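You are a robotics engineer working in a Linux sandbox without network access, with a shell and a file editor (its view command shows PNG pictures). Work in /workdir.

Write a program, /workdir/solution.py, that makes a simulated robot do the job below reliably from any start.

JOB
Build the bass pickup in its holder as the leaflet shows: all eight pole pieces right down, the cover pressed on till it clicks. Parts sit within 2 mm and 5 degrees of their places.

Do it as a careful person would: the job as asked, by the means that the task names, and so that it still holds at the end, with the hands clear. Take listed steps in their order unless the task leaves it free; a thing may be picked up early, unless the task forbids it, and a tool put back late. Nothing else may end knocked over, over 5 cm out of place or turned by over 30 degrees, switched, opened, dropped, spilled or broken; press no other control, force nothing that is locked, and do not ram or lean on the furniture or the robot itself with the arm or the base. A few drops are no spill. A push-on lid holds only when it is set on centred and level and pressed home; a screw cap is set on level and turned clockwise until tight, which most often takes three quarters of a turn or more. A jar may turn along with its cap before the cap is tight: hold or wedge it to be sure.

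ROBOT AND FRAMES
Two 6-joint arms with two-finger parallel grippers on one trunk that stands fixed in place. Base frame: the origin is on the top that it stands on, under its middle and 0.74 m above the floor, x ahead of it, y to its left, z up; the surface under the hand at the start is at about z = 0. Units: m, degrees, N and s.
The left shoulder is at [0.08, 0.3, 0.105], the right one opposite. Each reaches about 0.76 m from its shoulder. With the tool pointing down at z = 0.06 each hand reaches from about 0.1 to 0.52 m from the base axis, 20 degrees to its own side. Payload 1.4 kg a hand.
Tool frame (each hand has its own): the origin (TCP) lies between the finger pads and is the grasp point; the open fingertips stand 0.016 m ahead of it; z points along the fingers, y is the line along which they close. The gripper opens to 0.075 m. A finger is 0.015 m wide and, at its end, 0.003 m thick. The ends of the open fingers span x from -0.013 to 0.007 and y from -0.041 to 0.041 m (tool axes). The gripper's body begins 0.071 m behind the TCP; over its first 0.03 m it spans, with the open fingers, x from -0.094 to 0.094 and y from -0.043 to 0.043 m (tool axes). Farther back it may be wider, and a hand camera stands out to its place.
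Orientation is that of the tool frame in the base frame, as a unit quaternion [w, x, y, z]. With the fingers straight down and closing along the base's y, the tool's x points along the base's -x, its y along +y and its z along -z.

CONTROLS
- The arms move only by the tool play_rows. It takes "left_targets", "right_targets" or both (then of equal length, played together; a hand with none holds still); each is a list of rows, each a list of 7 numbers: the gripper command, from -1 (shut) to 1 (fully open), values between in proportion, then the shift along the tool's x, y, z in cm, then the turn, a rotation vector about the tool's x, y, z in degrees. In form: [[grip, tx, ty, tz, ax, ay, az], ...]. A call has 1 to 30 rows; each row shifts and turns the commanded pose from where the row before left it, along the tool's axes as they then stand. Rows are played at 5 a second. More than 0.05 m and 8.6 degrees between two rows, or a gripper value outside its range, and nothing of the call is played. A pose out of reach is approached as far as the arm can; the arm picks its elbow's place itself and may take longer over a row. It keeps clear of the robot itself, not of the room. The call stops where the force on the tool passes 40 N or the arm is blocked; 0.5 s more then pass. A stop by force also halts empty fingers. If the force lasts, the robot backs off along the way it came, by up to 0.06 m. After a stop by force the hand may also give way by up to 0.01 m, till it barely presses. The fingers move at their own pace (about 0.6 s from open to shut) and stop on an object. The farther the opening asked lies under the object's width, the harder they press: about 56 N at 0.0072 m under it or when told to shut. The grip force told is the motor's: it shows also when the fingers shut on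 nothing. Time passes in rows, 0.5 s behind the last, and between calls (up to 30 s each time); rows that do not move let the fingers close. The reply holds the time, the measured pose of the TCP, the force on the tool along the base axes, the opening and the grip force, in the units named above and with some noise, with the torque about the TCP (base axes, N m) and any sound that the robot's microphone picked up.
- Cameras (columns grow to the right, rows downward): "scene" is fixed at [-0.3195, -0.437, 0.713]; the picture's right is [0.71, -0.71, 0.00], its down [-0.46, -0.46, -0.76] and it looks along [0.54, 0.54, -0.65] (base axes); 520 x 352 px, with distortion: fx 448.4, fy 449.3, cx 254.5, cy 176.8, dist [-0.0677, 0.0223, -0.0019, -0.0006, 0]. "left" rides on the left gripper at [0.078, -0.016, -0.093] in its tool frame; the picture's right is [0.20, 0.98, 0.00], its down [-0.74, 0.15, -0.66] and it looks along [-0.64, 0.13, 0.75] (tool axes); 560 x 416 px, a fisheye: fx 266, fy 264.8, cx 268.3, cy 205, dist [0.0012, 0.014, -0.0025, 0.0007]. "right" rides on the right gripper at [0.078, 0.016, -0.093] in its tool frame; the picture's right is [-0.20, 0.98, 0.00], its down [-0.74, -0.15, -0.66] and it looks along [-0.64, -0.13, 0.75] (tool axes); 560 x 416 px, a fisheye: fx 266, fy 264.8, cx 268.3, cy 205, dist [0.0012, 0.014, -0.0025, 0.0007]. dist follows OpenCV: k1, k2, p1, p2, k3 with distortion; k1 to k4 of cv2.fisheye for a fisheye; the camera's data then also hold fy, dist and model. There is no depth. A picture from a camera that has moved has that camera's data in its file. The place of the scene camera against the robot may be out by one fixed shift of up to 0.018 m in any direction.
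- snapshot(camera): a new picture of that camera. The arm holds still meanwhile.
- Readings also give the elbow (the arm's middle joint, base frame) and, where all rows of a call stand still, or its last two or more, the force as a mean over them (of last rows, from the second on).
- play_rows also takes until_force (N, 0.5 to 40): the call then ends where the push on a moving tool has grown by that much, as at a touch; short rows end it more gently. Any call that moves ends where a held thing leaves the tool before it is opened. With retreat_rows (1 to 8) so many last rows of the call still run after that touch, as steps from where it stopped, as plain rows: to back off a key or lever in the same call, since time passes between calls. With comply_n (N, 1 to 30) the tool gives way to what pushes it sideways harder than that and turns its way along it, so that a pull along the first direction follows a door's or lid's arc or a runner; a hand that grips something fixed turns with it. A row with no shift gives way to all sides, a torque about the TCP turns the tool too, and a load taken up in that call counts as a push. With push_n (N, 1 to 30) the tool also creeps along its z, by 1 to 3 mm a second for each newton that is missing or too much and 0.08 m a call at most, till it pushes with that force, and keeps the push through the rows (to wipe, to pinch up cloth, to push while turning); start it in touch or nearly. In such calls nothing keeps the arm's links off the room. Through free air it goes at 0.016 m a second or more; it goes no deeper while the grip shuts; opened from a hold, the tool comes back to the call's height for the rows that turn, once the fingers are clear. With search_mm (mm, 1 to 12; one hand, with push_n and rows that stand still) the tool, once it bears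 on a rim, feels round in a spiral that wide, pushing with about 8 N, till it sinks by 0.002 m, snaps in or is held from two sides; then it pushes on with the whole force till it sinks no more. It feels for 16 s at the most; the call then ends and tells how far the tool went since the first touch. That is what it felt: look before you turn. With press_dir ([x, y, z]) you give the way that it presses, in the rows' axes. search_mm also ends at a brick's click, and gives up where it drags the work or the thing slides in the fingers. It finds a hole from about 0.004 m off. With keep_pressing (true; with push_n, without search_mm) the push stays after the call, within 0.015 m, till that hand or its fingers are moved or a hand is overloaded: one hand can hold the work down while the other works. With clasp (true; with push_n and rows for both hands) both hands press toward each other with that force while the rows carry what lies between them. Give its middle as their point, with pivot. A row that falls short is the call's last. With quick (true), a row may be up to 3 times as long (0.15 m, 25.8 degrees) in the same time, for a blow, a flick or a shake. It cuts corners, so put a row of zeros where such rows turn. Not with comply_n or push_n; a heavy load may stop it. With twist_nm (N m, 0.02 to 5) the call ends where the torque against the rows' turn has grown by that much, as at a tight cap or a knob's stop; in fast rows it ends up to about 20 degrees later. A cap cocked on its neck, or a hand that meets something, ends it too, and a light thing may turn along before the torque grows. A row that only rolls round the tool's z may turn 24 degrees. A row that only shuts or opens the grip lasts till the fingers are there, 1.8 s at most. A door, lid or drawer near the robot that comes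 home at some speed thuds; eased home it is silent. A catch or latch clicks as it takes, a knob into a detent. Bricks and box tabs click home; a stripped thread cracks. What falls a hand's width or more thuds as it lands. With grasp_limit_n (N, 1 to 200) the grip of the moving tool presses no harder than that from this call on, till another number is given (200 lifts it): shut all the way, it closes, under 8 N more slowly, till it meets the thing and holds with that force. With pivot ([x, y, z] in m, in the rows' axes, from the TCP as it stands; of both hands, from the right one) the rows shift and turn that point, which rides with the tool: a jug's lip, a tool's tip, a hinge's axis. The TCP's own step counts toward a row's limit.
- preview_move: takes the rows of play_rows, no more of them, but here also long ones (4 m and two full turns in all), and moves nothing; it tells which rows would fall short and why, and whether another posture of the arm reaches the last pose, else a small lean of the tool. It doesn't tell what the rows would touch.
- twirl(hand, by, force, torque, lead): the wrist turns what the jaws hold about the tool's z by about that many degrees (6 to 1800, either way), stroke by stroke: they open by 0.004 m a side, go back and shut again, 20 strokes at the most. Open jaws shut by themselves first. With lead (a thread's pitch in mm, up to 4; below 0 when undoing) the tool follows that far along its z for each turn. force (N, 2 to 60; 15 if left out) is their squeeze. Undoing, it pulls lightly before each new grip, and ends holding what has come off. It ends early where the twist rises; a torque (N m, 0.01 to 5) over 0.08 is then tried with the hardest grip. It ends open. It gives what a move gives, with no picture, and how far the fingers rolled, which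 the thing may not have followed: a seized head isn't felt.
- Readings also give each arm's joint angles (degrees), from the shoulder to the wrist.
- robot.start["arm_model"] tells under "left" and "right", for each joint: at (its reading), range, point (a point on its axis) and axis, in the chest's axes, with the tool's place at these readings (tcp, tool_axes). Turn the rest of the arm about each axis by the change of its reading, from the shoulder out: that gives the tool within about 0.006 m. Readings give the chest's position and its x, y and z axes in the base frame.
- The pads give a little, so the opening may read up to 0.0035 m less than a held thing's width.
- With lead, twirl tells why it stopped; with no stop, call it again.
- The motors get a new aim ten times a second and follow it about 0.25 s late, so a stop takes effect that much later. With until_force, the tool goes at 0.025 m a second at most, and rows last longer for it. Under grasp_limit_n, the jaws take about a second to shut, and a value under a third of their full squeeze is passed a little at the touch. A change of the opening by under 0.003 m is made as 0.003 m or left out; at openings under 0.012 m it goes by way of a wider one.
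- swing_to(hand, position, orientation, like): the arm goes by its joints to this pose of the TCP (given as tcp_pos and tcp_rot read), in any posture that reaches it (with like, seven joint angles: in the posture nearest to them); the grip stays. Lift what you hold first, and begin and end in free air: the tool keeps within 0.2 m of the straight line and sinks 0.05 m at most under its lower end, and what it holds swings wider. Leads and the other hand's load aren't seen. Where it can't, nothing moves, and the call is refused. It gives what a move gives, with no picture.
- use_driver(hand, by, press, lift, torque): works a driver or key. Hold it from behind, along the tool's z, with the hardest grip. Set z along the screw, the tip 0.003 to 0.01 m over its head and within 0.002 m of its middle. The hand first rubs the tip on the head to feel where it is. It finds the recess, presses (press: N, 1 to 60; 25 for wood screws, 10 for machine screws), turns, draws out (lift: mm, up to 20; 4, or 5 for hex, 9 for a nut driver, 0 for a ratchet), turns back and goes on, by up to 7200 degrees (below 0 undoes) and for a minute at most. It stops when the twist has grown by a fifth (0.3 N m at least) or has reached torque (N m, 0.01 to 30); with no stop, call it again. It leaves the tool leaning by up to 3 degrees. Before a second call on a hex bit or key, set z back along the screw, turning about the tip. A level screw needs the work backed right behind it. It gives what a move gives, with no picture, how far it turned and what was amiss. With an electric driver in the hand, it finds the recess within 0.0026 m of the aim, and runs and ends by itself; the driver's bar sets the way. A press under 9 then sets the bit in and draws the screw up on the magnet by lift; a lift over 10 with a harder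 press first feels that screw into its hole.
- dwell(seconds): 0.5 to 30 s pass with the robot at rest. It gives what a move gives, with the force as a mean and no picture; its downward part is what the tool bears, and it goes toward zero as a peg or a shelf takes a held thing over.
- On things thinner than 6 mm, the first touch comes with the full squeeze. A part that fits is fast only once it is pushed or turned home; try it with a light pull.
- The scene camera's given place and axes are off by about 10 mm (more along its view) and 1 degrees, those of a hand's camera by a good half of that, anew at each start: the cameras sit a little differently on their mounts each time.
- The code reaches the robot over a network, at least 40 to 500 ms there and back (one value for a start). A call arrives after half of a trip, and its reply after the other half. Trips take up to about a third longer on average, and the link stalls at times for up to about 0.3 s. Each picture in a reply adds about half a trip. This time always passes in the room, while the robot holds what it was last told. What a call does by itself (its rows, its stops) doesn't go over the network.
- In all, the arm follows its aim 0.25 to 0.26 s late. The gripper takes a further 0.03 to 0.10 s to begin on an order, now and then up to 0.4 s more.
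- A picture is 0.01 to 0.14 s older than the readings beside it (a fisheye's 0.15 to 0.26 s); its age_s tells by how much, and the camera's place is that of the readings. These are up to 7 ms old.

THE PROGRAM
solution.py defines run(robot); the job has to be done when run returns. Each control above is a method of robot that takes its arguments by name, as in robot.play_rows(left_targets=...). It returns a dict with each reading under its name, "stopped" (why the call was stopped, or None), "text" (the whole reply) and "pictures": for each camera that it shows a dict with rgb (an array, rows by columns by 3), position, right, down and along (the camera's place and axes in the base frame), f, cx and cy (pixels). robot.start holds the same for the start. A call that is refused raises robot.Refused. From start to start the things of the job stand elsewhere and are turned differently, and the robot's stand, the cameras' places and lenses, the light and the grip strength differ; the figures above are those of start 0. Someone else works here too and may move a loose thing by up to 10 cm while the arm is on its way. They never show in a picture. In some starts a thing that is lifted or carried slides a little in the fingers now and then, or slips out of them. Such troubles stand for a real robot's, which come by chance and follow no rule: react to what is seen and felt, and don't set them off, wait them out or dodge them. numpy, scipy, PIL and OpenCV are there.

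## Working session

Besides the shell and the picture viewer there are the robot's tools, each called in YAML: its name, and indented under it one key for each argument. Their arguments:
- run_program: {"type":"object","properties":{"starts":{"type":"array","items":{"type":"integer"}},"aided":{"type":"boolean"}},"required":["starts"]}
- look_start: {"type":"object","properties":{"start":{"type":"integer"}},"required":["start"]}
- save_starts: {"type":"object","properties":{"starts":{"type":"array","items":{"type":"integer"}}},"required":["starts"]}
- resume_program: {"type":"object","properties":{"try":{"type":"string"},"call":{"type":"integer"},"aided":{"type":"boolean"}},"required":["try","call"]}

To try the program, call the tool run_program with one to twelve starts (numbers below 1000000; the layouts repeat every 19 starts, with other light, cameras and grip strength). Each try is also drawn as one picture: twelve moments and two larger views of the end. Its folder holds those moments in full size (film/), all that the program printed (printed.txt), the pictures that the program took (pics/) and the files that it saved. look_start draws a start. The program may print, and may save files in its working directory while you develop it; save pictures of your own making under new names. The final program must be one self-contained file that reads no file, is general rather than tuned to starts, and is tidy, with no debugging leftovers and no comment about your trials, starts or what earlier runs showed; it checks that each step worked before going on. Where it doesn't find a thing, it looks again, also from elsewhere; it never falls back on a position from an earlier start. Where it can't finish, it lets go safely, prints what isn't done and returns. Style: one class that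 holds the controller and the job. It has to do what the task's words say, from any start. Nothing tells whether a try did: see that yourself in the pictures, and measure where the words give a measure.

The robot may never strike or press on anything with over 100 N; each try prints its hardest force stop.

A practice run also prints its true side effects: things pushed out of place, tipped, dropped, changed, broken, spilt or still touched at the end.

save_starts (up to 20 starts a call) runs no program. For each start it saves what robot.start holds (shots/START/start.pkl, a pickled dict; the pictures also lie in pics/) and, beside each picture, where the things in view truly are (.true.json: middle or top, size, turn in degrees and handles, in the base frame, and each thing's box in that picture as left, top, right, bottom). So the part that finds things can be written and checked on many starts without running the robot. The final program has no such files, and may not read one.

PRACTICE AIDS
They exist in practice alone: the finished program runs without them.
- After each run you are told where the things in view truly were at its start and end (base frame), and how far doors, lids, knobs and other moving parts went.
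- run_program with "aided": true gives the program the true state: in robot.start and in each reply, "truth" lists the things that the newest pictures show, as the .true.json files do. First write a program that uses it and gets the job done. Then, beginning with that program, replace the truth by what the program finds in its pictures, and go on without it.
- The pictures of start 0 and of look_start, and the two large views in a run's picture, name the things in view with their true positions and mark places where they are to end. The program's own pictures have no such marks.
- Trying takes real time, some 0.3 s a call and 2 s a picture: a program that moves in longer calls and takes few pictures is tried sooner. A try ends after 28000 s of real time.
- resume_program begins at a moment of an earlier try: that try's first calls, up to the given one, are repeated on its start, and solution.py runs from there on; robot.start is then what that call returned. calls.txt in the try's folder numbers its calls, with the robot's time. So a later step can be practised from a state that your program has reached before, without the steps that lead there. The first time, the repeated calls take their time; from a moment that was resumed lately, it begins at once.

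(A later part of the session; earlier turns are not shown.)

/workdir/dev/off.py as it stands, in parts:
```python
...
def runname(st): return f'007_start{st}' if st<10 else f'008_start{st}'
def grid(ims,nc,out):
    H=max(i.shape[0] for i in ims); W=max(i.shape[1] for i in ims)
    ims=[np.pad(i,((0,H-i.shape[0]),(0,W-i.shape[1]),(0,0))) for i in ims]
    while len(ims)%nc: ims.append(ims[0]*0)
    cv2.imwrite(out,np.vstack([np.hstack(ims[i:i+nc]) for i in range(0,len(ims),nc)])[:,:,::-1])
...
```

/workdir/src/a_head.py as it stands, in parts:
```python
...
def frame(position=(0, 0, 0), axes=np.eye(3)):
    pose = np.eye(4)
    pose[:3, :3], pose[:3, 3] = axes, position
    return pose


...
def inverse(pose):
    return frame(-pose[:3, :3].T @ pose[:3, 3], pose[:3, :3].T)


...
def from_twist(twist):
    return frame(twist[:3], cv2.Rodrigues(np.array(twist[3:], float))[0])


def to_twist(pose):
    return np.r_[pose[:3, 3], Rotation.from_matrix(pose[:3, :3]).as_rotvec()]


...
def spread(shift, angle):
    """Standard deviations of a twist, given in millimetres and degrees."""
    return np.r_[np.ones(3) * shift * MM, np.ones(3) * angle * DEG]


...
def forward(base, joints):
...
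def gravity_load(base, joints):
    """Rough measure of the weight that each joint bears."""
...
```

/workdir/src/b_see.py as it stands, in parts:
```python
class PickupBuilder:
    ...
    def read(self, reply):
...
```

```bash
cd /workdir; cat dev/off.py; echo ------; cat dev/base1.py; echo -----; cat dev/ctl1.py; echo -----; cat tmp/t2.py; echo -----; cat tmp/t3.py; echo ----; cat tmp/u1.py; echo ----; cat tmp/u2.py; echo; echo ----; cat solution.py | tail -40
```

```text
import pickle,sys,time,json,glob
DBG={}
def dbg(tag,*a):
    if tag in DBG: DBG[tag](*a)
for f in ('a_head','b_see'): exec(compile(open(f'/workdir/src/{f}.py').read(),f,'exec'))
np.set_printoptions(precision=2,suppress=True,linewidth=190)
def runname(st): return f'007_start{st}' if st<10 else f'008_start{st}'
def grid(ims,nc,out):
    H=max(i.shape[0] for i in ims); W=max(i.shape[1] for i in ims)
    ims=[np.pad(i,((0,H-i.shape[0]),(0,W-i.shape[1]),(0,0))) for i in ims]
    while len(ims)%nc: ims.append(ims[0]*0)
    cv2.imwrite(out,np.vstack([np.hstack(ims[i:i+nc]) for i in range(0,len(ims),nc)])[:,:,::-1])
def overlay(B,shot,sc=1,label=None,gamma=1):
    im=cv2.resize(np.ascontiguousarray((255*(shot.rgb/255)**gamma).astype(np.uint8)[::-1,::-1]),None,fx=sc,fy=sc,interpolation=cv2.INTER_CUBIC)
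    for t in B.things:
        if t.arm not in (None,shot.arm): continue
        T=inverse(B.camera(shot.arm))@B.pose(t)
        if T[2,3]<0.02: continue
        e=B.visible_edges(shot,t.name,T,t)[0];col=(0,255,0) if id(t) in shot.fits else (255,0,0)
        for u in project(shot.lens,moved(T,e[:,POINT])):
            c=(int((559.5-u[0])*sc),int((415.5-u[1])*sc))
            if sc>1.5: cv2.circle(im,c,1,col,-1)
            elif 0<=c[0]<im.shape[1] and 0<=c[1]<im.shape[0]: im[c[1],c[0]]=col
    if label is not None: cv2.putText(im,str(label),(5,18),0,0.6,(255,255,0),2)
    return im
def replay(st,each=None):
    L=pickle.load(open(f'/workdir/runs/{runname(st)}/log.pkl','rb'));start=pickle.load(open(f'/workdir/shots/{st}/start.pkl','rb'))
    B=PickupBuilder(Record(start=start));truth={};k_=0
    for n,k,r,note in L:
        for t in (r.get('truth') or []): truth[(t['name'],tuple(t['centre']))]=t
        if n=='snapshot':
            arm=B.arms[k['camera']=='right'];arm.command=note[2]
            shot=B.study(arm,r['pictures'][arm.name])
            if each: each(B,shot,k_)
            k_+=1
        else: B.read(r)
    return B,list(truth.values())
------
import numpy as np, pickle, time
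from scipy.spatial.transform import Rotation as Rot
np.set_printoptions(precision=4,suppress=True,linewidth=170)
LOG=[]
def q2R(q): return Rot.from_quat([q[1],q[2],q[3],q[0]]).as_matrix()
def R2q(R):
    q=Rot.from_matrix(R).as_quat(); return [float(q[3]),float(q[0]),float(q[1]),float(q[2])]
DOWN=np.diag([-1.,1,-1])
def rx(a): c,s=np.cos(a),np.sin(a); return np.array([[1,0,0],[0,c,-s],[0,s,c]])
def ry(a): c,s=np.cos(a),np.sin(a); return np.array([[c,0,s],[0,1,0],[-s,0,c]])
def rz(a): c,s=np.cos(a),np.sin(a); return np.array([[c,-s,0],[s,c,0],[0,0,1]])
def mk(R,p):
    T=np.eye(4);T[:3,:3]=R;T[:3,3]=p;return T
def down(p,yaw=0,pitch=0):
    return mk(rz(np.radians(yaw))@ry(np.radians(pitch))@DOWN,p)
BASE={'left':np.array([0.06,0.3,0.105]),'right':np.array([0.06,-0.3,0.105])}
def fk(h,a):
    R=rz(a[0]);p=BASE[h]+R@[0.02,0,0]
    R=R@ry(a[1]);p=p+R@[0,0,0.264]
    R=R@ry(a[2]);p=p+R@[0.245,0,0.06]
    R=R@ry(a[3]);p=p+R@[0,0,-0.074]
    R=R@rx(a[4])@rz(a[5])@DOWN
    return mk(R,p+R@[0.044,0,0.1663])
def ik(h,T):
    R=T[:3,:3];w=T[:3,3]-R@[0.044,0,0.1663]-BASE[h]
    a1=np.arctan2(w[1],w[0]);M=rz(-a1)@R@DOWN
    a5=-np.arcsin(M[1,2]);pit=np.arctan2(M[0,2],M[2,2]);a6=np.arctan2(M[1,0],M[1,1])
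    r=np.hypot(w[0],w[1])-0.02+0.074*np.sin(pit);z=w[2]+0.074*np.cos(pit)
    L1,L2=0.264,np.hypot(0.245,0.06);c=(r*r+z*z-L1*L1-L2*L2)/(2*L1*L2)
    if abs(c)>1: return None
    e=np.arccos(c);a2=np.arctan2(r,z)-np.arctan2(L2*np.sin(e),L1+L2*np.cos(e));a3=e-np.arctan2(0.245,0.06)
    return np.array([a1,a2,a3,pit-a2-a3,a5,a6])
def ja(h,q):
    s=1 if h=='right' else -1
    return np.radians([s*q[0],q[1],q[3]-90,q[4]-90,-s*(q[5]-90),-s*q[6]])
def pose(r,h): return mk(q2R(r[h+'_tcp_rot']),r[h+'_tcp_pos'])
def row(T0,T1,g):
    D=np.linalg.inv(T0)@T1
    return [float(g)]+[float(x) for x in D[:3,3]*100]+[float(x) for x in Rot.from_matrix(D[:3,:3]).as_rotvec(degrees=True)]
def call(robot,name,note=None,**k):
    try:
        r=getattr(robot,name)(**k)
    except robot.Refused as e:
        print('REFUSED',name,e); return None
    LOG.append((name,k,r,note))
    return r
def save():
    pickle.dump(LOG,open('log.pkl','wb'))
def jac(h,a):
    T=fk(h,a);J=np.zeros((6,6))
    for i in range(6):
        b=a.copy();b[i]+=1e-6;T1=fk(h,b)
        J[:3,i]=(T1[:3,3]-T[:3,3])/1e-6
        W=T1[:3,:3]@T[:3,:3].T;J[3:,i]=np.array([W[2,1],W[0,2],W[1,0]])/1e-6
    return J
LO=np.radians([-148,-88,-88,-178,-88,-118]);HI=np.radians([148,118,85,-2,88,118])
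def margin(h,T):
    a=ik(h,T)
    if a is None: return -99
    return np.degrees(min((a-LO).min(),(HI-a).min()))
def joints(r,h):
    a=ja(h,r[h+'_joint angles']);J=jac(h,a)[:3];d=np.array(r[h+'_tcp_pos'])-fk(h,a)[:3,3]
    S=np.radians(0.035)**2
    return a+S*J.T@np.linalg.solve(S*J@J.T+np.eye(3)*0.0001**2,d)
-----
class Ctl:
    def __init__(s,robot):
        s.robot=robot;s.q={};s.c={};s.g={'left':1,'right':1}
        s.d=np.radians([0.45,1.4,0.95,1.25,0.88,0.8])
        s.read(robot.start)
    def read(s,r):
        s.T={h:pose(r,h) for h in BASE}
        for h in BASE: s.q[h]=ik(h,s.T[h])
        s.r=r
    def swing(s,h,T):
        r=call(s.robot,'swing_to',note=T,hand=h,position=[float(x) for x in T[:3,3]],orientation=R2q(T[:3,:3]))
        if r is None: return False
        s.c[h]=ik(h,T);s.read(r);return True
    def play(s,h,cs,hold=0,**k):
        rows=[];c=s.c[h]
        for c1 in cs:
            a=row(fk(h,c),fk(h,c1),s.g[h])
            n=int(max(np.linalg.norm(a[1:4])/3.5,np.linalg.norm(a[4:])/6.5,np.degrees(abs(c1-c)).max()/7))+1
            for i in range(n):
                rows.append(row(fk(h,c+(c1-c)*i/n),fk(h,c+(c1-c)*(i+1)/n),s.g[h]))
            c=c1
        rows+=[[s.g[h],0,0,0,0,0,0]]*hold
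        for i in range(0,len(rows),30):
            r=call(s.robot,'play_rows',note=(h,c.copy()),**{h+'_targets':rows[i:i+30]},**k)
            if r['stopped']: print('STOP',r['stopped'])
            for l in r['text'].split('\n'):
                if not l.startswith(('left_','right_','time_s','chest','left joints allow','right joints allow')): print('   >>',l)
        s.c[h]=c;s.read(r)
        if np.degrees(abs(s.q[h]-c)).max()>3.5:
            print('   resync',np.degrees(s.q[h]-c));s.swing(h,s.T[h])
        return r
    def line(s,h,T1,step=0.02,hold=1):
        T0=s.T[h];w=Rot.from_matrix(T1[:3,:3]@T0[:3,:3].T).as_rotvec()
        n=int(max(np.linalg.norm(T1[:3,3]-T0[:3,3])/step,np.linalg.norm(w)/np.radians(6)))+1
        q=s.q[h].copy();e=s.c[h]-q;cs=[]
        for i in range(1,n+1):
            u=i/n;q1=ik(h,mk(Rot.from_rotvec(w*u).as_matrix()@T0[:3,:3],T0[:3,3]+u*(T1[:3,3]-T0[:3,3])))
            if q1 is None: print('no ik');return
            e=np.where(abs(q1-q)>np.radians(0.05),s.d*np.sign(q1-q),e);q=q1;cs.append(q+e)
        return s.play(h,cs,hold)
    def snap(s,h,note=None):
        return call(s.robot,'snapshot',note=(note,s.T.get(h),s.c.get(h),s.r.get(h+'_gripper_width')),camera=h)
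    def grip(s,h,g):
        s.g[h]=g;return s.play(h,[],3)
-----
exec(open('dev/off.py').read())
KINDS['plate'].count=0
NM={'pickup baseplate':'plate','pickup coil':'coil','pickup cover':'cover','pole block':'block','pole piece':'pole'}
out={};sur=[]
DBG['track']=lambda B,s,t,f:sur.append((t.name,f.match,f.surprise))
for st in range(19):
    shots=[]
    def each(B,s,k): s.cam=B.camera(s.arm);shots.append(s)
    B,tr=replay(st,each);err=[]
    for t in B.things:
        p=B.pose(t)[:2,3];c=[np.array(u['centre'][:2])-p for u in tr if NM.get(u['name'])==t.name]
        if c: err.append(min(c,key=np.linalg.norm)*1000)
    H=[t for t in B.things if t.name=='holder']
    print(st,''.join(t.name[0]+t.name[2] +' ' for t in B.things),np.mean(err,0),np.std(err,0),H and (B.pose(H[0])[:2,3]*1000+np.mean(err,0)).round(),H and round(yaw_of(B.pose(H[0]))/DEG))
    # align by rigid 2d fit
    A=[];Bq=[]
    for t in B.things:
        p=B.pose(t)[:2,3];c=[np.array(u['centre'][:2]) for u in tr if NM.get(u['name'])==t.name]
        if c: A.append(min(c,key=lambda q:np.linalg.norm(q-p)));Bq.append(p)
    A=np.array(A);Bq=np.array(Bq);a=A-A.mean(0);b=Bq-Bq.mean(0);th=np.arctan2((a[:,0]*b[:,1]-a[:,1]*b[:,0]).sum(),(a*b).sum())
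    W=level(*Bq.mean(0),0,th)@frame((*-A.mean(0),0))
    out[st]=dict(W=W,tr=tr,holder=B.pose(H[0]) if H else None,shots=[dict(cam=s.cam,lens=s.lens,clear=s.clear,n=len(s.fits),base=np.log(cv2.GaussianBlur(s.rgb,(0,0),0.7)+8)[200,200]-s.tint[200,200]) for s in shots])
pickle.dump(out,open('tmp/sv.pkl','wb'))
for n in KINDS:
    a=np.array([s[1:] for s in sur if s[0]==n])
    if len(a): print(n,len(a),'match',np.percentile(a[:,0],[2,5,10,25,50]),'surprise',np.percentile(a[:,1],[50,75,90,97]))
-----
exec(open('dev/off.py').read())
KINDS['plate'].count=0
def tr(B,s,t,f):
    pose,prior=B.expect(s.arm,t);g=fit_edges(s,pose,f.edges,np.diag(spread(4,2)**2));g=fit_edges(s,g.pose,f.edges,np.diag(spread(2,1)**2))
    m=to_twist(inverse(pose)@g.pose);R=B.pose(t)[:3,:3];u=pose[:3,3]/np.linalg.norm(pose[:3,3])
    print('  %-6s r%3.0f m%.2f/%.2f n%3d s%3.0f'%(t.name,1000*np.linalg.norm(pose[:3,3]),f.match,g.match,f.count,f.surprise),'miss',R@m[:3]*1000,R@m[3:]/DEG,'depth %.1f'%(1000*u@pose[:3,:3]@m[:3]),'sd',np.sqrt(np.diag(prior))/spread(1,1))
DBG['track']=tr
DBG['detect']=lambda B,s,n,g,sc,f:f and f.match>.7 and print('  det',n,g[:2,3]*1000,'%.2f'%sc,f and '%.2f'%f.match)
DBG['study']=lambda B,s,l:print('--',s.arm.name,[t.name for t in l])
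B,tr=replay(int(sys.argv[1]))
for a in B.arms: print((B.state[a.slots]/np.r_[[DEG]*24,spread(1,1),spread(1,1)]).reshape(6,6))
----
exec(open('dev/off.py').read())
from scipy.optimize import least_squares
import copy
KINDS['plate'].count=0
_cm=colour_map
def colour_map(t,c):
    if c=='cream': return ramp(t[...,0],0.25,0.5)*ramp(t[...,0]-t[...,2],0.15,0.35)*ramp(t.mean(-1),-0.05,0.15)
    return _cm(t,c)
NM={'pickup baseplate':'plate','pickup coil':'coil','pickup cover':'cover','pole block':'block','pole piece':'pole'}
SV=pickle.load(open('tmp/sv.pkl','rb'));out={}
for st in range(int(sys.argv[1]),19,2):
    L=pickle.load(open(f'/workdir/runs/{runname(st)}/log.pkl','rb'));start=pickle.load(open(f'/workdir/shots/{st}/start.pkl','rb'))
    B=PickupBuilder(Record(start=start));views=[]
    TH=[(NM[t['name']],level(*t['centre'][:2],0,t['yaw']*DEG)) for t in SV[st]['tr'] if NM.get(t['name']) in ('coil','cover','block')]
    TH.append(('holder',level(*(inverse(SV[st]['W'])@SV[st]['holder'])[:2,3],0,np.pi/2)))
    for n,k,r,note in L:
        if n!='snapshot': B.read(r);continue
        arm=B.arms[k['camera']=='right'];arm.command=note[2];B.things=[]
        KINDS_count={k:KINDS[k].count for k in KINDS}
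        for k in KINDS: KINDS[k].count=0
        s=B.study(arm,r['pictures'][arm.name])
        for k in KINDS: KINDS[k].count=KINDS_count[k]
        x0,P0=B.state.copy(),B.cov.copy()
        s=B.study(arm,r['pictures'][arm.name]);s=B.study(arm,r['pictures'][arm.name]);obs=[]
        for t in B.things:
            if id(t) not in s.fits: continue
            f=s.fits[id(t)];f=fit_edges(s,f.pose,f.edges,np.diag(spread(3,2)**2))
            if f.match<0.75: continue
            c=[(np.linalg.norm(T[:2,3]-B.pose(t)[:2,3]),j) for j,(nm,T) in enumerate(TH) if nm==t.name]
            if c and min(c)[0]<0.05:
                j=min(c)[1];flip=TH[j][1][:3,0]@B.pose(t)[:3,0]<0
                i,m,nn=f.edges[:,POINT],*find_edges(s,f.pose,f.edges,1.5)[:2]
                ok=abs(((m-project(s.lens,moved(f.pose,i)))*nn).sum(1))<0.7
                obs.append((j,i[ok]*([-1,-1,1] if flip else 1),m[ok],nn[ok],f.pose@level(0,0,0,np.pi*flip)))
        B.state,B.cov=x0,P0;B.things=[]
        views.append(dict(arm=arm.name,q=arm.joints.copy(),c=note[2],obs=obs,lens={k:v for k,v in s.lens.items() if k!='rgb'},X=B.mount(arm)))
    for v in views: v['X']=B.mount(B.arms[v['arm']=='right'])
    out[st]=(TH,views);print(st,[len(v['obs']) for v in views],flush=True)
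pickle.dump(out,open(f'tmp/u1_{sys.argv[1]}.pkl','wb'))
----
exec(open('dev/off.py').read())
from scipy.optimize import least_squares
D={**pickle.load(open('tmp/u1_0.pkl','rb')),**pickle.load(open('tmp/u1_1.pkl','rb'))}
out={}
for st in sorted(D):
    TH,views=D[st];views=[v for v in views if v['obs']];nt=len(TH)
    C0=[v['obs'][0][4]@inverse(TH[v['obs'][0][0]][1]) for v in views]
    def res(x,lens=True):
        r=[x[:3*nt]/np.tile([.4,.4,.4],nt)*np.repeat([1 if t[0]!='holder' else .05 for t in TH],3)*.5]
        for i,v in enumerate(views):
            k=x[-6:][3*(v['arm']=='right'):][:3];l=dict(v['lens']);l['f']=l['f']*(1+k[0]/100);l['fy']=l['fy']*(1+k[0]/100);l['cx']=l['cx']+k[1];l['cy']=l['cy']+k[2]
            C=from_twist(x[3*nt+6*i:][:6]*spread(1,1))@C0[i]
            for j,P,m,n,_ in v['obs']:
                r.append(((project(l,moved(C@TH[j][1]@level(x[3*j]*MM,x[3*j+1]*MM,0,x[3*j+2]*DEG),P))-m)*n).sum(1))
        r.append(x[-6:]/(np.array([2,5,5]*2) if lens else 1e-4))
        return np.concatenate(r)
    x=np.zeros(3*nt+6*len(views)+6);txt=''
    for lens in (False,True):
        o=least_squares(res,x,loss='soft_l1',f_scale=0.4,args=(lens,),max_nfev=25,x_scale='jac');x=o.x
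        cov=np.linalg.inv(o.jac.T@o.jac)*0.3**2
        txt+=' rms %.3f'%(1.48*np.median(abs(o.fun[3*nt:-6])))
        out[st,lens]=[(v,inverse(from_twist(x[3*nt+6*i:][:6]*spread(1,1))@C0[i]),cov[3*nt+6*i:,3*nt+6*i:][:6,:6]) for i,v in enumerate(views)]
    print(st,txt,x[-6:],np.sqrt(np.diag(cov))[-6:],flush=True)
pickle.dump(out,open('tmp/u2.pkl','wb'))

----
        for i in range(0,len(rows),30):
            r=call(s.robot,'play_rows',note=(h,c.copy()),**{h+'_targets':rows[i:i+30]},**k)
            if r['stopped']: print('STOP',r['stopped'])
            for l in r['text'].split('\n'):
                if not l.startswith(('left_','right_','time_s','chest','left joints allow','right joints allow')): print('   >>',l)
        s.c[h]=c;s.read(r)
        if np.degrees(abs(s.q[h]-c)).max()>3.5:
            print('   resync',np.degrees(s.q[h]-c));s.swing(h,s.T[h])
        return r
    def line(s,h,T1,step=0.02,hold=1):
        T0=s.T[h];w=Rot.from_matrix(T1[:3,:3]@T0[:3,:3].T).as_rotvec()
        n=int(max(np.linalg.norm(T1[:3,3]-T0[:3,3])/step,np.linalg.norm(w)/np.radians(6)))+1
        q=s.q[h].copy();e=s.c[h]-q;cs=[]
        for i in range(1,n+1):
            u=i/n;q1=ik(h,mk(Rot.from_rotvec(w*u).as_matrix()@T0[:3,:3],T0[:3,3]+u*(T1[:3,3]-T0[:3,3])))
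            if q1 is None: print('no ik');return
            e=np.where(abs(q1-q)>np.radians(0.05),s.d*np.sign(q1-q),e);q=q1;cs.append(q+e)
        return s.play(h,cs,hold)
    def snap(s,h,note=None):
        return call(s.robot,'snapshot',note=(note,s.T.get(h),s.c.get(h),s.r.get(h+'_gripper_width')),camera=h)
    def grip(s,h,g):
        s.g[h]=g;return s.play(h,[],3)
def run1(robot):
    C=Ctl(robot);h='left'
    C.swing('right',down([0.30,-0.36,0.11]))
    C.swing(h,down([0.31,0.10,0.10],-90));C.g[h]=-0.7
    C.line(h,down([0.31,0.08,0.065],-90),hold=2)
    for j in (4,3,0,2,5,1):
        C.play(h,[C.q[h].copy()],1)
        for sg in (1,-1):
            c=C.c[h].copy();c[j]=C.q[h][j]+sg*C.d[j]*0.5
            for k in range(26):
                c=c.copy();c[j]+=sg*np.radians(0.08 if j in (0,4,5) else 0.1)
                r=C.play(h,[c],0);LOG[-1]=LOG[-1][:3]+(('step',j,sg,c.copy()),)
                if k%5==0 and j in (0,3,4): C.snap(h,('step',j,sg))
            c=c.copy();c[j]=C.q[h][j];C.play(h,[c],0);LOG[-1]=LOG[-1][:3]+(('relax',j,sg,c.copy()),)
            if j in (0,3,4): C.snap(h,('relax',j,sg))
def run(robot):
    try: run1(robot)
    finally: save()
```

```bash
cd /workdir; ls runs runs/007_start0 runs/007_start0/* | head -80; cat start0/pics/000_left.json; cat shots/0/pics/*left.true.json | head -c 2500
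```

```text
runs/007_start0/calls.txt
runs/007_start0/film.png
runs/007_start0/log.pkl
runs/007_start0/printed.txt
runs/007_start0/solution.py

runs:
002_start1
003_start1
004_start1
005_start1
006_start1
007_start0
007_start1
007_start2
007_start3
007_start4
007_start5
007_start6
007_start7
007_start8
007_start9
008_start10
008_start11
008_start12
008_start13
008_start14
008_start15
008_start16
008_start17
008_start18
009_start1

runs/007_start0:
calls.txt
film
film.png
log.pkl
pics
printed.txt
solution.py

runs/007_start0/film:
00_0s.png
01_8s.png
02_15s.png
03_15s.png
04_23s.png
05_32s.png
06_38s.png
07_45s.png
08_53s.png
09_53s.png
10_62s.png
11_62s.png

runs/007_start0/pics:
000_left.json
000_left.png
000_right.json
000_right.png
000_scene.json
000_scene.png
004_left.json
004_left.png
007_left.json
007_left.png
011_left.json
011_left.png
013_left.json
013_left.png
016_left.json
016_left.png
018_left.json
018_left.png
022_right.json
022_right.png
025_right.json
025_right.png
029_right.json
{"position": [0.3214, 0.2779, 0.2037], "right": [-0.2116, 0.9771, -0.0228], "down": [0.7333, 0.1741, 0.6572], "along": [0.6462, 0.1224, -0.7534], "f": 266.0, "cx": 268.3, "cy": 205.0, "fy": 264.8, "dist": [0.0012, 0.014, -0.0025, 0.0007], "model": "fisheye", "age_s": 0.244}{"time_s": 0.0, "things": [{"name": "pickup baseplate", "centre": [0.235, 0.295, 0.023], "size": [0.098, 0.054, 0.01], "yaw": -91.0, "tilt": 0, "foot_top_z": [0.018, 0.028], "box": [251, -102, 449, -21]}, {"name": "pickup coil", "centre": [0.364, 0.169, 0.007], "size": [0.09, 0.022, 0.014], "yaw": 85.0, "tilt": 0, "foot_top_z": [0.0, 0.014], "box": [65, 19, 192, 99]}, {"name": "pickup coil", "centre": [0.108, 0.126, 0.007], "size": [0.09, 0.022, 0.014], "yaw": -102.0, "tilt": 0, "foot_top_z": [0.0, 0.014]}, {"name":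 "pole piece", "centre": [0.193, -0.04, 0.011], "size": [0.01, 0.01, 0.021], "yaw": 88.0, "tilt": 0, "foot_top_z": [0.0, 0.021]}, {"name": "pole piece", "centre": [0.168, -0.002, 0.011], "size": [0.01, 0.01, 0.021], "yaw": -46.0, "tilt": 0, "foot_top_z": [0.0, 0.021]}, {"name": "pole piece", "centre": [0.207, -0.166, 0.015], "size": [0.01, 0.01, 0.021], "yaw": -88.0, "tilt": 0, "foot_top_z": [0.004, 0.025]}, {"name": "pole piece", "centre": [0.097, -0.164, 0.011], "size": [0.01, 0.01, 0.021], "yaw": 66.0, "tilt": 0, "foot_top_z": [0.0, 0.021]}, {"name": "pole piece", "centre": [0.372, 0.062, 0.011], "size": [0.01, 0.01, 0.021], "yaw": 72.0, "tilt": 0, "foot_top_z": [0.0, 0.021], "box": [14, 60, 41, 81]}, {"name": "pole piece", "centre": [0.25, -0.128, 0.015], "size": [0.01, 0.01, 0.021], "yaw": -88.0, "tilt": 0, "foot_top_z": [0.004, 0.025]}, {"name": "pole piece", "centre": [0.355, -0.028, 0.011], "size": [0.01, 0.01, 0.021], "yaw": 70.0, "tilt": 0, "foot_top_z": [0.0, 0.021]}, {"name": "pole piece", "centre": [0.253, -0.2, 0.015], "size": [0.01, 0.01, 0.021], "yaw": -88.0, "tilt": 0, "foot_top_z": [0.004, 0.025]}, {"name": "pickup cover", "centre": [0.361, -0.147, 0.009], "size": [0.097, 0.053, 0.018], "yaw": -93.0, "tilt": 0, "foot_top_z": [0.0, 0.018]}, {"name": "plate rest", "centre": [0.235, 0.295, 0.009], "size": [0.12, 0.04, 0.018], "yaw": -91.0, "tilt": 0, "foot_top_z": [0.0, 0.018], "box": [232, -101, 460, -15]}, {"name": "pole block", "centre": [0.229, -0.147, 0.006], "size": [0.145, 0.08, 0.011], "yaw": -88.0, "tilt": 0, "foot_top_z": [0.0, 0.011]}, {"name": "leaflet", "centre": [0.515, -0.021, 0.133], "size": [0.42, 0.193, 0.265], "yaw": -88.0, "tilt": 0, "foot_top_z": [0.0, 0.265], "box": [-32, 60, 207, 508]}]}
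```

View /workdir/start0/pics/000_scene.png

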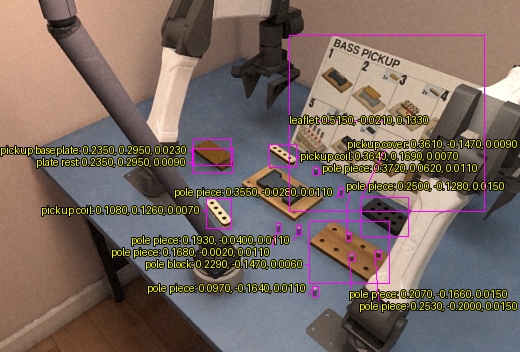

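```bash
cd /workdir; cat > tmp/v4.py <<'E'
exec(open('dev/off.py').read())
ims=[]
st=int(sys.argv[1]);ks=[int(a) for a in sys.argv[2].split(',')]
L=pickle.load(open(f'/workdir/runs/{runname(st)}/log.pkl','rb'))
P=[r['pictures'][k['camera']]['rgb'] for n,k,r,note in L if n=='snapshot']
grid([np.ascontiguousarray(np.asarray(P[k])[::-1,::-1]) for k in ks],3,'tmp/a.png')
E
python3 tmp/v4.py 0 2,3,4,5,8,9 && echo ok
```

```text
ok
```

View /workdir/tmp/a.png

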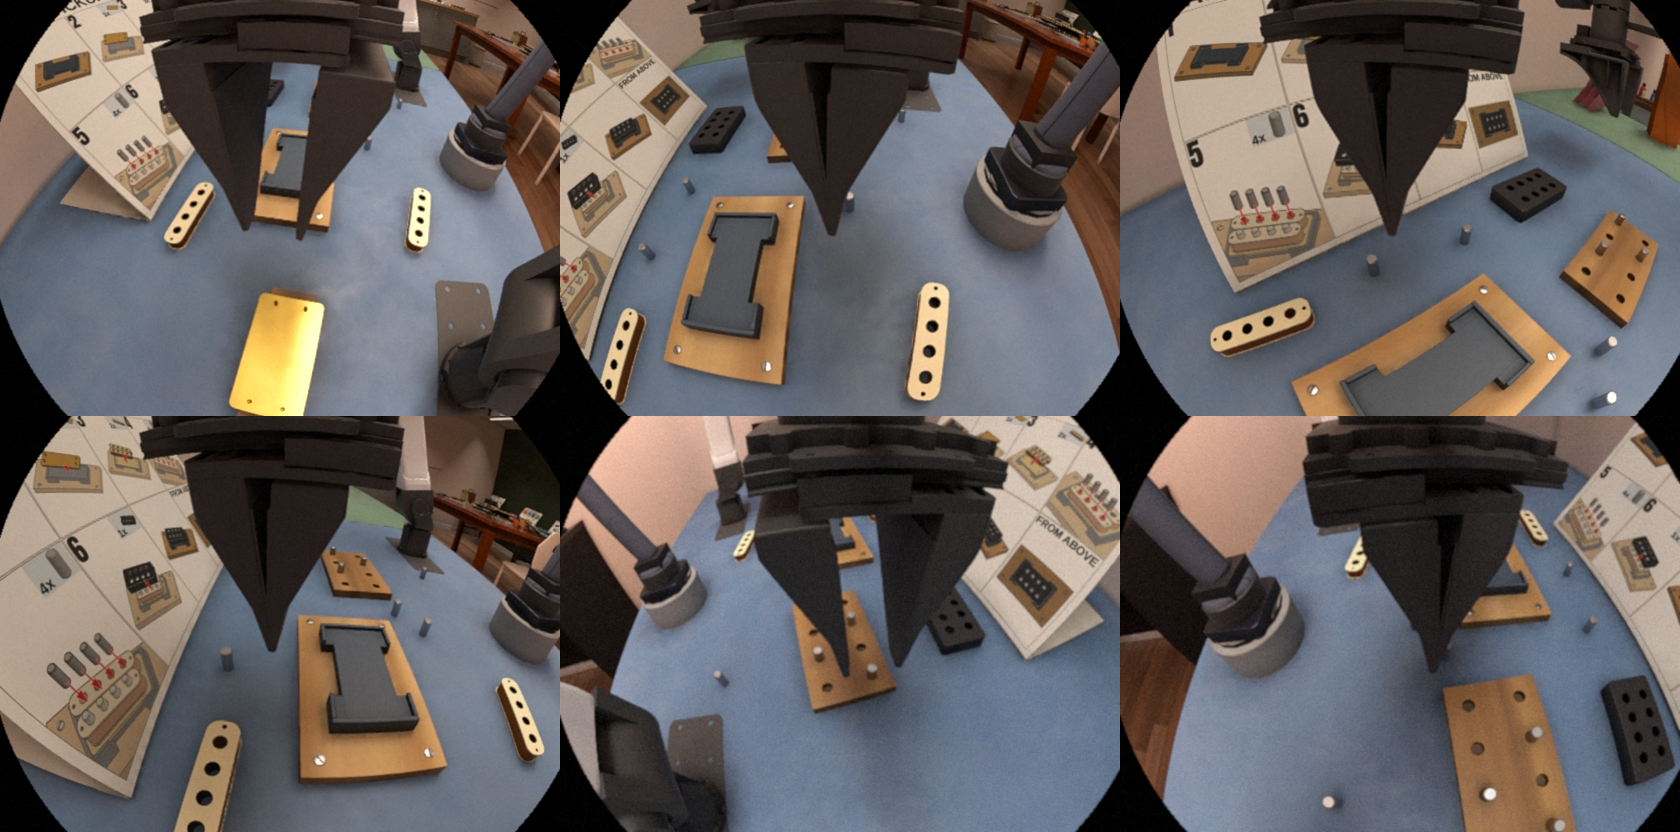

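```bash
cd /workdir; cat > tmp/w1.py <<'E'
exec(open('dev/off.py').read())
from scipy.optimize import minimize
U=pickle.load(open('tmp/u2.pkl','rb'))
# linear-gaussian marginal likelihood of arm error model, per start and arm
data=[]
for st in range(19):
  for an,side in (('left',1),('right',-1)):
    V=[(v,C,cov) for v,C,cov in U[st,False] if v['arm']==an and np.sqrt(np.diag(cov))[3:].max()<0.5]
    if len(V)<3: continue
    base=np.array([0.06,0.3*side,0.105])
    def model(x,v,dr=np.zeros(6)):
        fl=np.tanh((v['c']-v['q'])/(0.25*DEG));ld=gravity_load(base,v['q'])
        q=v['q']+x[0:6]*DEG-(BACKLASH+x[6:12]*DEG)*fl+x[12:18]*DEG*ld+dr*DEG+x[30:36]*DEG*(v['q']-np.array([0,20,0,-20,0,0])*DEG)
        return frame(base)@from_twist(x[18:24]*spread(1,1))@frame(-base)@forward(base,q)@v['X']@from_twist(x[24:30]*spread(1,1))
    from scipy.optimize import least_squares
    sd0=np.r_[2,2,2,2,2,2,[.05]*6,.01,.2,.3,1,1,.3,5,5,5,1,1,.3,1,1,1,.3,.3,.3,[.01]*6]
    def res(x): return np.concatenate([to_twist(inverse(C)@model(x,v))/spread(.5,.2) for v,C,cov in V]+[x/sd0])
    x=least_squares(res,np.zeros(36),x_scale=sd0).x
    r=np.concatenate([to_twist(inverse(C)@model(x,v))/spread(1,1) for v,C,cov in V])
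    J=np.array([(np.concatenate([to_twist(inverse(C)@model(x+1e-4*e,v))/spread(1,1) for v,C,cov in V])-r)/1e-4 for e in np.eye(36)]).T
    Jd=[np.array([(to_twist(inverse(C)@model(x,v,1e-4*e))-to_twist(inverse(C)@model(x,v)))/spread(1,1)/1e-4 for e in np.eye(6)]).T for v,C,cov in V]
    data.append(dict(y=J@x-r,J=J,Jd=Jd,cov=[c for _,_,c in V],st=st,arm=an,x=x,r=r,q=[v['q'] for v,_,_ in V]))
    print(st,an,len(V),'off',x[:6],'sag',x[13:18],'foot',x[18:24],'res',np.abs(r.reshape(-1,6)).max(0))
pickle.dump(data,open('tmp/w1.pkl','wb'))
E
python3 tmp/w1.py
```

```text
0 left 4 off [ 0.02  0.12  0.81  0.68  0.71 -1.1 ] sag [-0.07 -0.09 -0.53 -0.09  0.  ] foot [ 6.2  -3.43  1.56 -0.05 -0.8   0.  ] res [0.35 0.19 0.06 0.19 0.09 0.19]
0 right 5 off [-0.61 -0.1   0.62  3.64  3.32 -1.01] sag [-0.03  0.02 -0.08 -0.34 -0.  ] foot [17.59 -3.61 -2.52 -0.4  -0.67 -0.01] res [0.51 1.11 1.06 0.32 0.45 0.19]
1 left 4 off [ 0.54  0.42 -0.03 -0.1  -1.87  0.3 ] sag [-0.02 -0.13 -0.15 -0.07  0.  ] foot [ 0.19  1.12 -0.8   0.28 -1.03  0.01] res [0.57 0.58 0.21 0.17 0.06 0.16]
1 right 5 off [-0.22 -0.42  0.93  1.58 -0.87  1.1 ] sag [-0.19  0.01 -0.27  0.16  0.  ] foot [ 8.47  3.01  0.75 -0.15 -0.78 -0.  ] res [0.5  0.7  0.74 0.11 0.17 0.19]
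2 left 3 off [ 0.11  0.66  0.78  0.74 -0.31 -3.72] sag [ 0.07 -0.03 -0.67  0.02 -0.  ] foot [ 5.58 -2.89  1.    0.43 -0.76  0.  ] res [0.13 0.12 0.3  0.04 0.12 0.18]
2 right 5 off [-0.15  0.04  0.5  -0.07 -0.43  1.02] sag [-0.13  0.08 -1.05 -0.92 -0.  ] foot [-1.06  2.55 -3.52  0.74 -1.16 -0.  ] res [1.06 1.13 0.91 0.33 0.31 0.33]
3 left 5 off [ 0.47 -0.31  0.56 -0.49 -1.75 -1.88] sag [-0.05 -0.15 -0.56 -0.26 -0.  ] foot [ 2.28  0.07 -0.11  0.16 -0.67  0.01] res [0.35 0.53 0.2  0.15 0.18 0.08]
3 right 3 off [-0.21  0.95  0.14 -0.06 -0.75  0.49] sag [-0.03 -0.02 -0.83  0.01 -0.  ] foot [-0.61  2.91  0.91 -0.07 -1.26 -0.  ] res [0.1  0.11 0.33 0.07 0.18 0.04]
4 left 5 off [ 0.5   0.25  0.98 -0.03 -1.25  0.5 ] sag [-0.05 -0.11 -0.82 -0.29  0.  ] foot [ 4.91  0.43  1.03  0.16 -1.16  0.01] res [0.12 0.19 0.49 0.13 0.2  0.13]
4 right 5 off [-0.71  0.94  0.73 -1.38  1.92  2.72] sag [ 0.01 -0.11 -0.4  -0.2  -0.  ] foot [-2.79  1.66  3.16  0.08 -1.1  -0.02] res [0.46 0.36 0.37 0.16 0.14 0.12]
5 left 5 off [-0.24  0.82 -0.   -2.19  2.35 -0.3 ] sag [-0.06 -0.05 -1.06 -0.02 -0.  ] foot [-10.03  -5.55  -0.39  -0.08  -1.51  -0.01] res [0.71 0.34 0.52 0.13 0.1  0.11]
5 right 4 off [-0.66 -0.66  1.12  0.35  1.78 -5.12] sag [-0.15 -0.06  0.35 -0.02  0.  ] foot [ 5.32 -3.51  3.04 -0.7  -0.76 -0.01] res [1.08 0.61 0.41 0.21 0.16 0.18]
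6 left 4 off [-0.19 -0.23  0.31 -0.23  1.69 -0.13] sag [-0.14 -0.03 -0.45 -0.5  -0.  ] foot [-0.69 -5.38 -3.67 -0.42 -1.18 -0.  ] res [0.31 0.91 0.26 0.3  0.23 0.15]
6 right 5 off [ 0.65  0.15  0.12  2.37 -2.18 -0.44] sag [-0.05 -0.   -0.68 -0.62  0.  ] foot [ 9.47  3.02 -2.04  0.29 -0.48  0.01] res [0.39 1.48 0.24 0.36 0.2  0.16]
7 left 3 off [ 0.06 -0.7   1.06 -0.03  0.08 -2.92] sag [-0.02 -0.06 -0.46 -0.05 -0.  ] foot [ 3.27 -3.52  0.51  0.3  -0.42  0.  ] res [0.22 0.14 0.19 0.08 0.08 0.06]
7 right 5 off [-0.14  0.83  0.91  2.86 -0.17  3.66] sag [-0.03 -0.06 -0.76 -0.37  0.  ] foot [14.9   2.95 -0.68  0.09 -1.2  -0.  ] res [0.38 0.77 0.38 0.23 0.31 0.15]
8 left 4 off [-0.07  0.46 -0.4  -1.51  0.18 -1.18] sag [-0.04 -0.16 -0.35  0.11 -0.  ] foot [-7.91 -2.1  -1.95  0.13 -1.21 -0.  ] res [0.68 0.66 0.23 0.12 0.11 0.14]
8 right 5 off [ 0.31 -0.63  0.41  0.05 -1.76  0.68] sag [-0.11 -0.05 -0.53 -0.43  0.  ] foot [ 1.43  3.79 -1.75  0.05 -0.54  0.01] res [0.85 0.3  0.56 0.19 0.29 0.13]
9 left 3 off [ 0.32 -1.45 -0.4  -2.96 -0.36  4.3 ] sag [-0.16 -0.05  0.3  -0.1   0.  ] foot [-16.73   0.59  -3.44   0.54  -0.2    0.01] res [0.2  0.42 0.23 0.08 0.13 0.11]
9 right 5 off [ 0.23  0.73 -0.28 -1.86 -0.69 -1.34] sag [-0.   -0.13 -0.36 -0.76 -0.  ] foot [-9.09 -0.15 -1.33  0.58 -1.14  0.01] res [1.27 1.54 0.54 0.5  0.22 0.18]
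10 left 3 off [ 0.18 -0.22  0.09 -1.17  0.42  0.13] sag [-0.03 -0.02 -0.16 -0.02  0.  ] foot [-5.6  -2.66 -0.95  0.1  -0.53  0.  ] res [0.15 0.06 0.08 0.02 0.06 0.01]
10 right 5 off [-0.41  0.3   0.42  2.04  0.91  5.04] sag [-0.14  0.05 -0.64 -0.22  0.  ] foot [ 9.16  3.49 -3.62  0.15 -1.34 -0.01] res [0.56 0.79 0.34 0.23 0.24 0.19]
11 left 5 off [-0.7   0.68 -0.62 -0.38  2.23 -2.88] sag [-0.02 -0.15 -0.21 -0.2   0.  ] foot [-1.38 -4.81 -2.06 -0.03 -1.21 -0.02] res [1.03 0.86 0.59 0.31 0.07 0.15]
11 right 5 off [ 0.16  0.38  0.77  2.94 -1.11 -0.71] sag [-0.04 -0.05 -0.71 -0.31  0.  ] foot [15.06  1.88 -0.59  0.32 -0.89  0.  ] res [0.55 0.85 0.64 0.33 0.3  0.13]
12 left 5 off [-0.11  0.78  0.65  2.75 -0.05  1.06] sag [ 0.03 -0.1  -0.47 -0.4  -0.  ] foot [15.16 -0.3  -0.15  0.22 -1.04 -0.  ] res [0.65 1.07 0.38 0.31 0.18 0.1 ]
12 right 5 off [-0.48 -0.36  0.55  0.9   0.    1.28] sag [-0.08 -0.12 -0.62 -0.34  0.  ] foot [ 6.65  4.54 -0.61 -0.06 -0.59 -0.01] res [0.6  0.59 0.55 0.16 0.29 0.09]
13 left 3 off [0.16 0.16 0.57 0.42 0.59 1.78] sag [-0.02 -0.04 -0.14  0.04 -0.  ] foot [ 1.85 -2.98  0.24  0.25 -0.88  0.  ] res [0.12 0.11 0.14 0.02 0.13 0.09]
13 right 5 off [ 0.11 -0.17  0.34 -3.02 -0.75  0.01] sag [-0.12 -0.05 -0.65 -0.54  0.  ] foot [-12.07   1.34  -0.81   0.58  -1.04   0.  ] res [0.42 0.64 0.41 0.31 0.15 0.2 ]
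14 left 5 off [ 0.67  0.28  0.53 -2.83 -1.9  -0.89] sag [-0.04 -0.14 -0.73 -0.24 -0.  ] foot [-9.15  0.74  0.53  0.13 -1.18  0.02] res [0.53 0.48 0.38 0.07 0.16 0.07]
14 right 3 off [ 0.1   1.43  0.09 -0.73 -1.53  0.86] sag [0.05 0.01 0.04 0.11 0.  ] foot [-4.15  4.48  0.21  0.21 -1.14  0.  ] res [0.15 0.25 0.16 0.08 0.02 0.06]
15 left 3 off [-0.1   0.86  1.58  3.69 -0.64  2.64] sag [ 0.12  0.02 -0.76  0.07 -0.  ] foot [22.82  2.46  3.11  0.52 -0.41 -0.  ] res [0.2  0.59 0.31 0.07 0.07 0.17]
15 right 5 off [ 0.34  0.01  0.53  1.58 -1.55 -0.96] sag [-0.11 -0.   -0.26 -0.27  0.  ] foot [ 8.65  0.95 -1.97  0.03 -0.88  0.01] res [0.5  0.24 0.29 0.11 0.18 0.18]
16 left 4 off [-0.17  0.71  0.5  -0.74  1.32 -0.24] sag [-0.04 -0.05 -0.67 -0.3  -0.  ] foot [-1.79 -3.94 -0.52 -0.13 -1.53 -0.  ] res [0.71 0.52 0.35 0.28 0.03 0.17]
16 right 5 off [-0.04  0.64  0.44  1.34  0.17 -1.79] sag [-0.06 -0.04 -0.75 -0.57 -0.  ] foot [ 7.5  -0.4  -1.51  0.42 -1.2  -0.  ] res [0.51 0.8  0.47 0.27 0.18 0.15]
17 left 5 off [-0.52 -0.07 -0.26 -1.95  2.26  3.37] sag [-0.06 -0.11 -0.54 -0.1   0.  ] foot [-8.63 -1.85 -1.12 -0.03 -0.84 -0.01] res [0.89 0.47 0.54 0.17 0.22 0.18]
17 right 3 off [-0.19 -0.86  0.98  0.39 -1.26 -2.1 ] sag [-0.04 -0.05  0.27  0.01  0.  ] foot [ 3.34  4.15  1.16 -0.33 -0.1  -0.  ] res [0.26 0.07 0.16 0.08 0.06 0.04]
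18 left 3 off [ 0.65  0.89 -0.01  1.47 -1.57 -0.93] sag [ 0.06 -0.   -0.26 -0.02 -0.  ] foot [ 4.3   0.48  1.14  0.51 -0.5   0.01] res [0.12 0.22 0.21 0.04 0.08 0.11]
18 right 6 off [ 0.27 -0.13  0.68  0.55 -0.65 -1.96] sag [-0.09  0.02 -0.8  -0.26  0.  ] foot [ 4.27 -0.98 -1.18  0.02 -1.    0.01] res [0.33 0.39 0.31 0.25 0.27 0.15]
```

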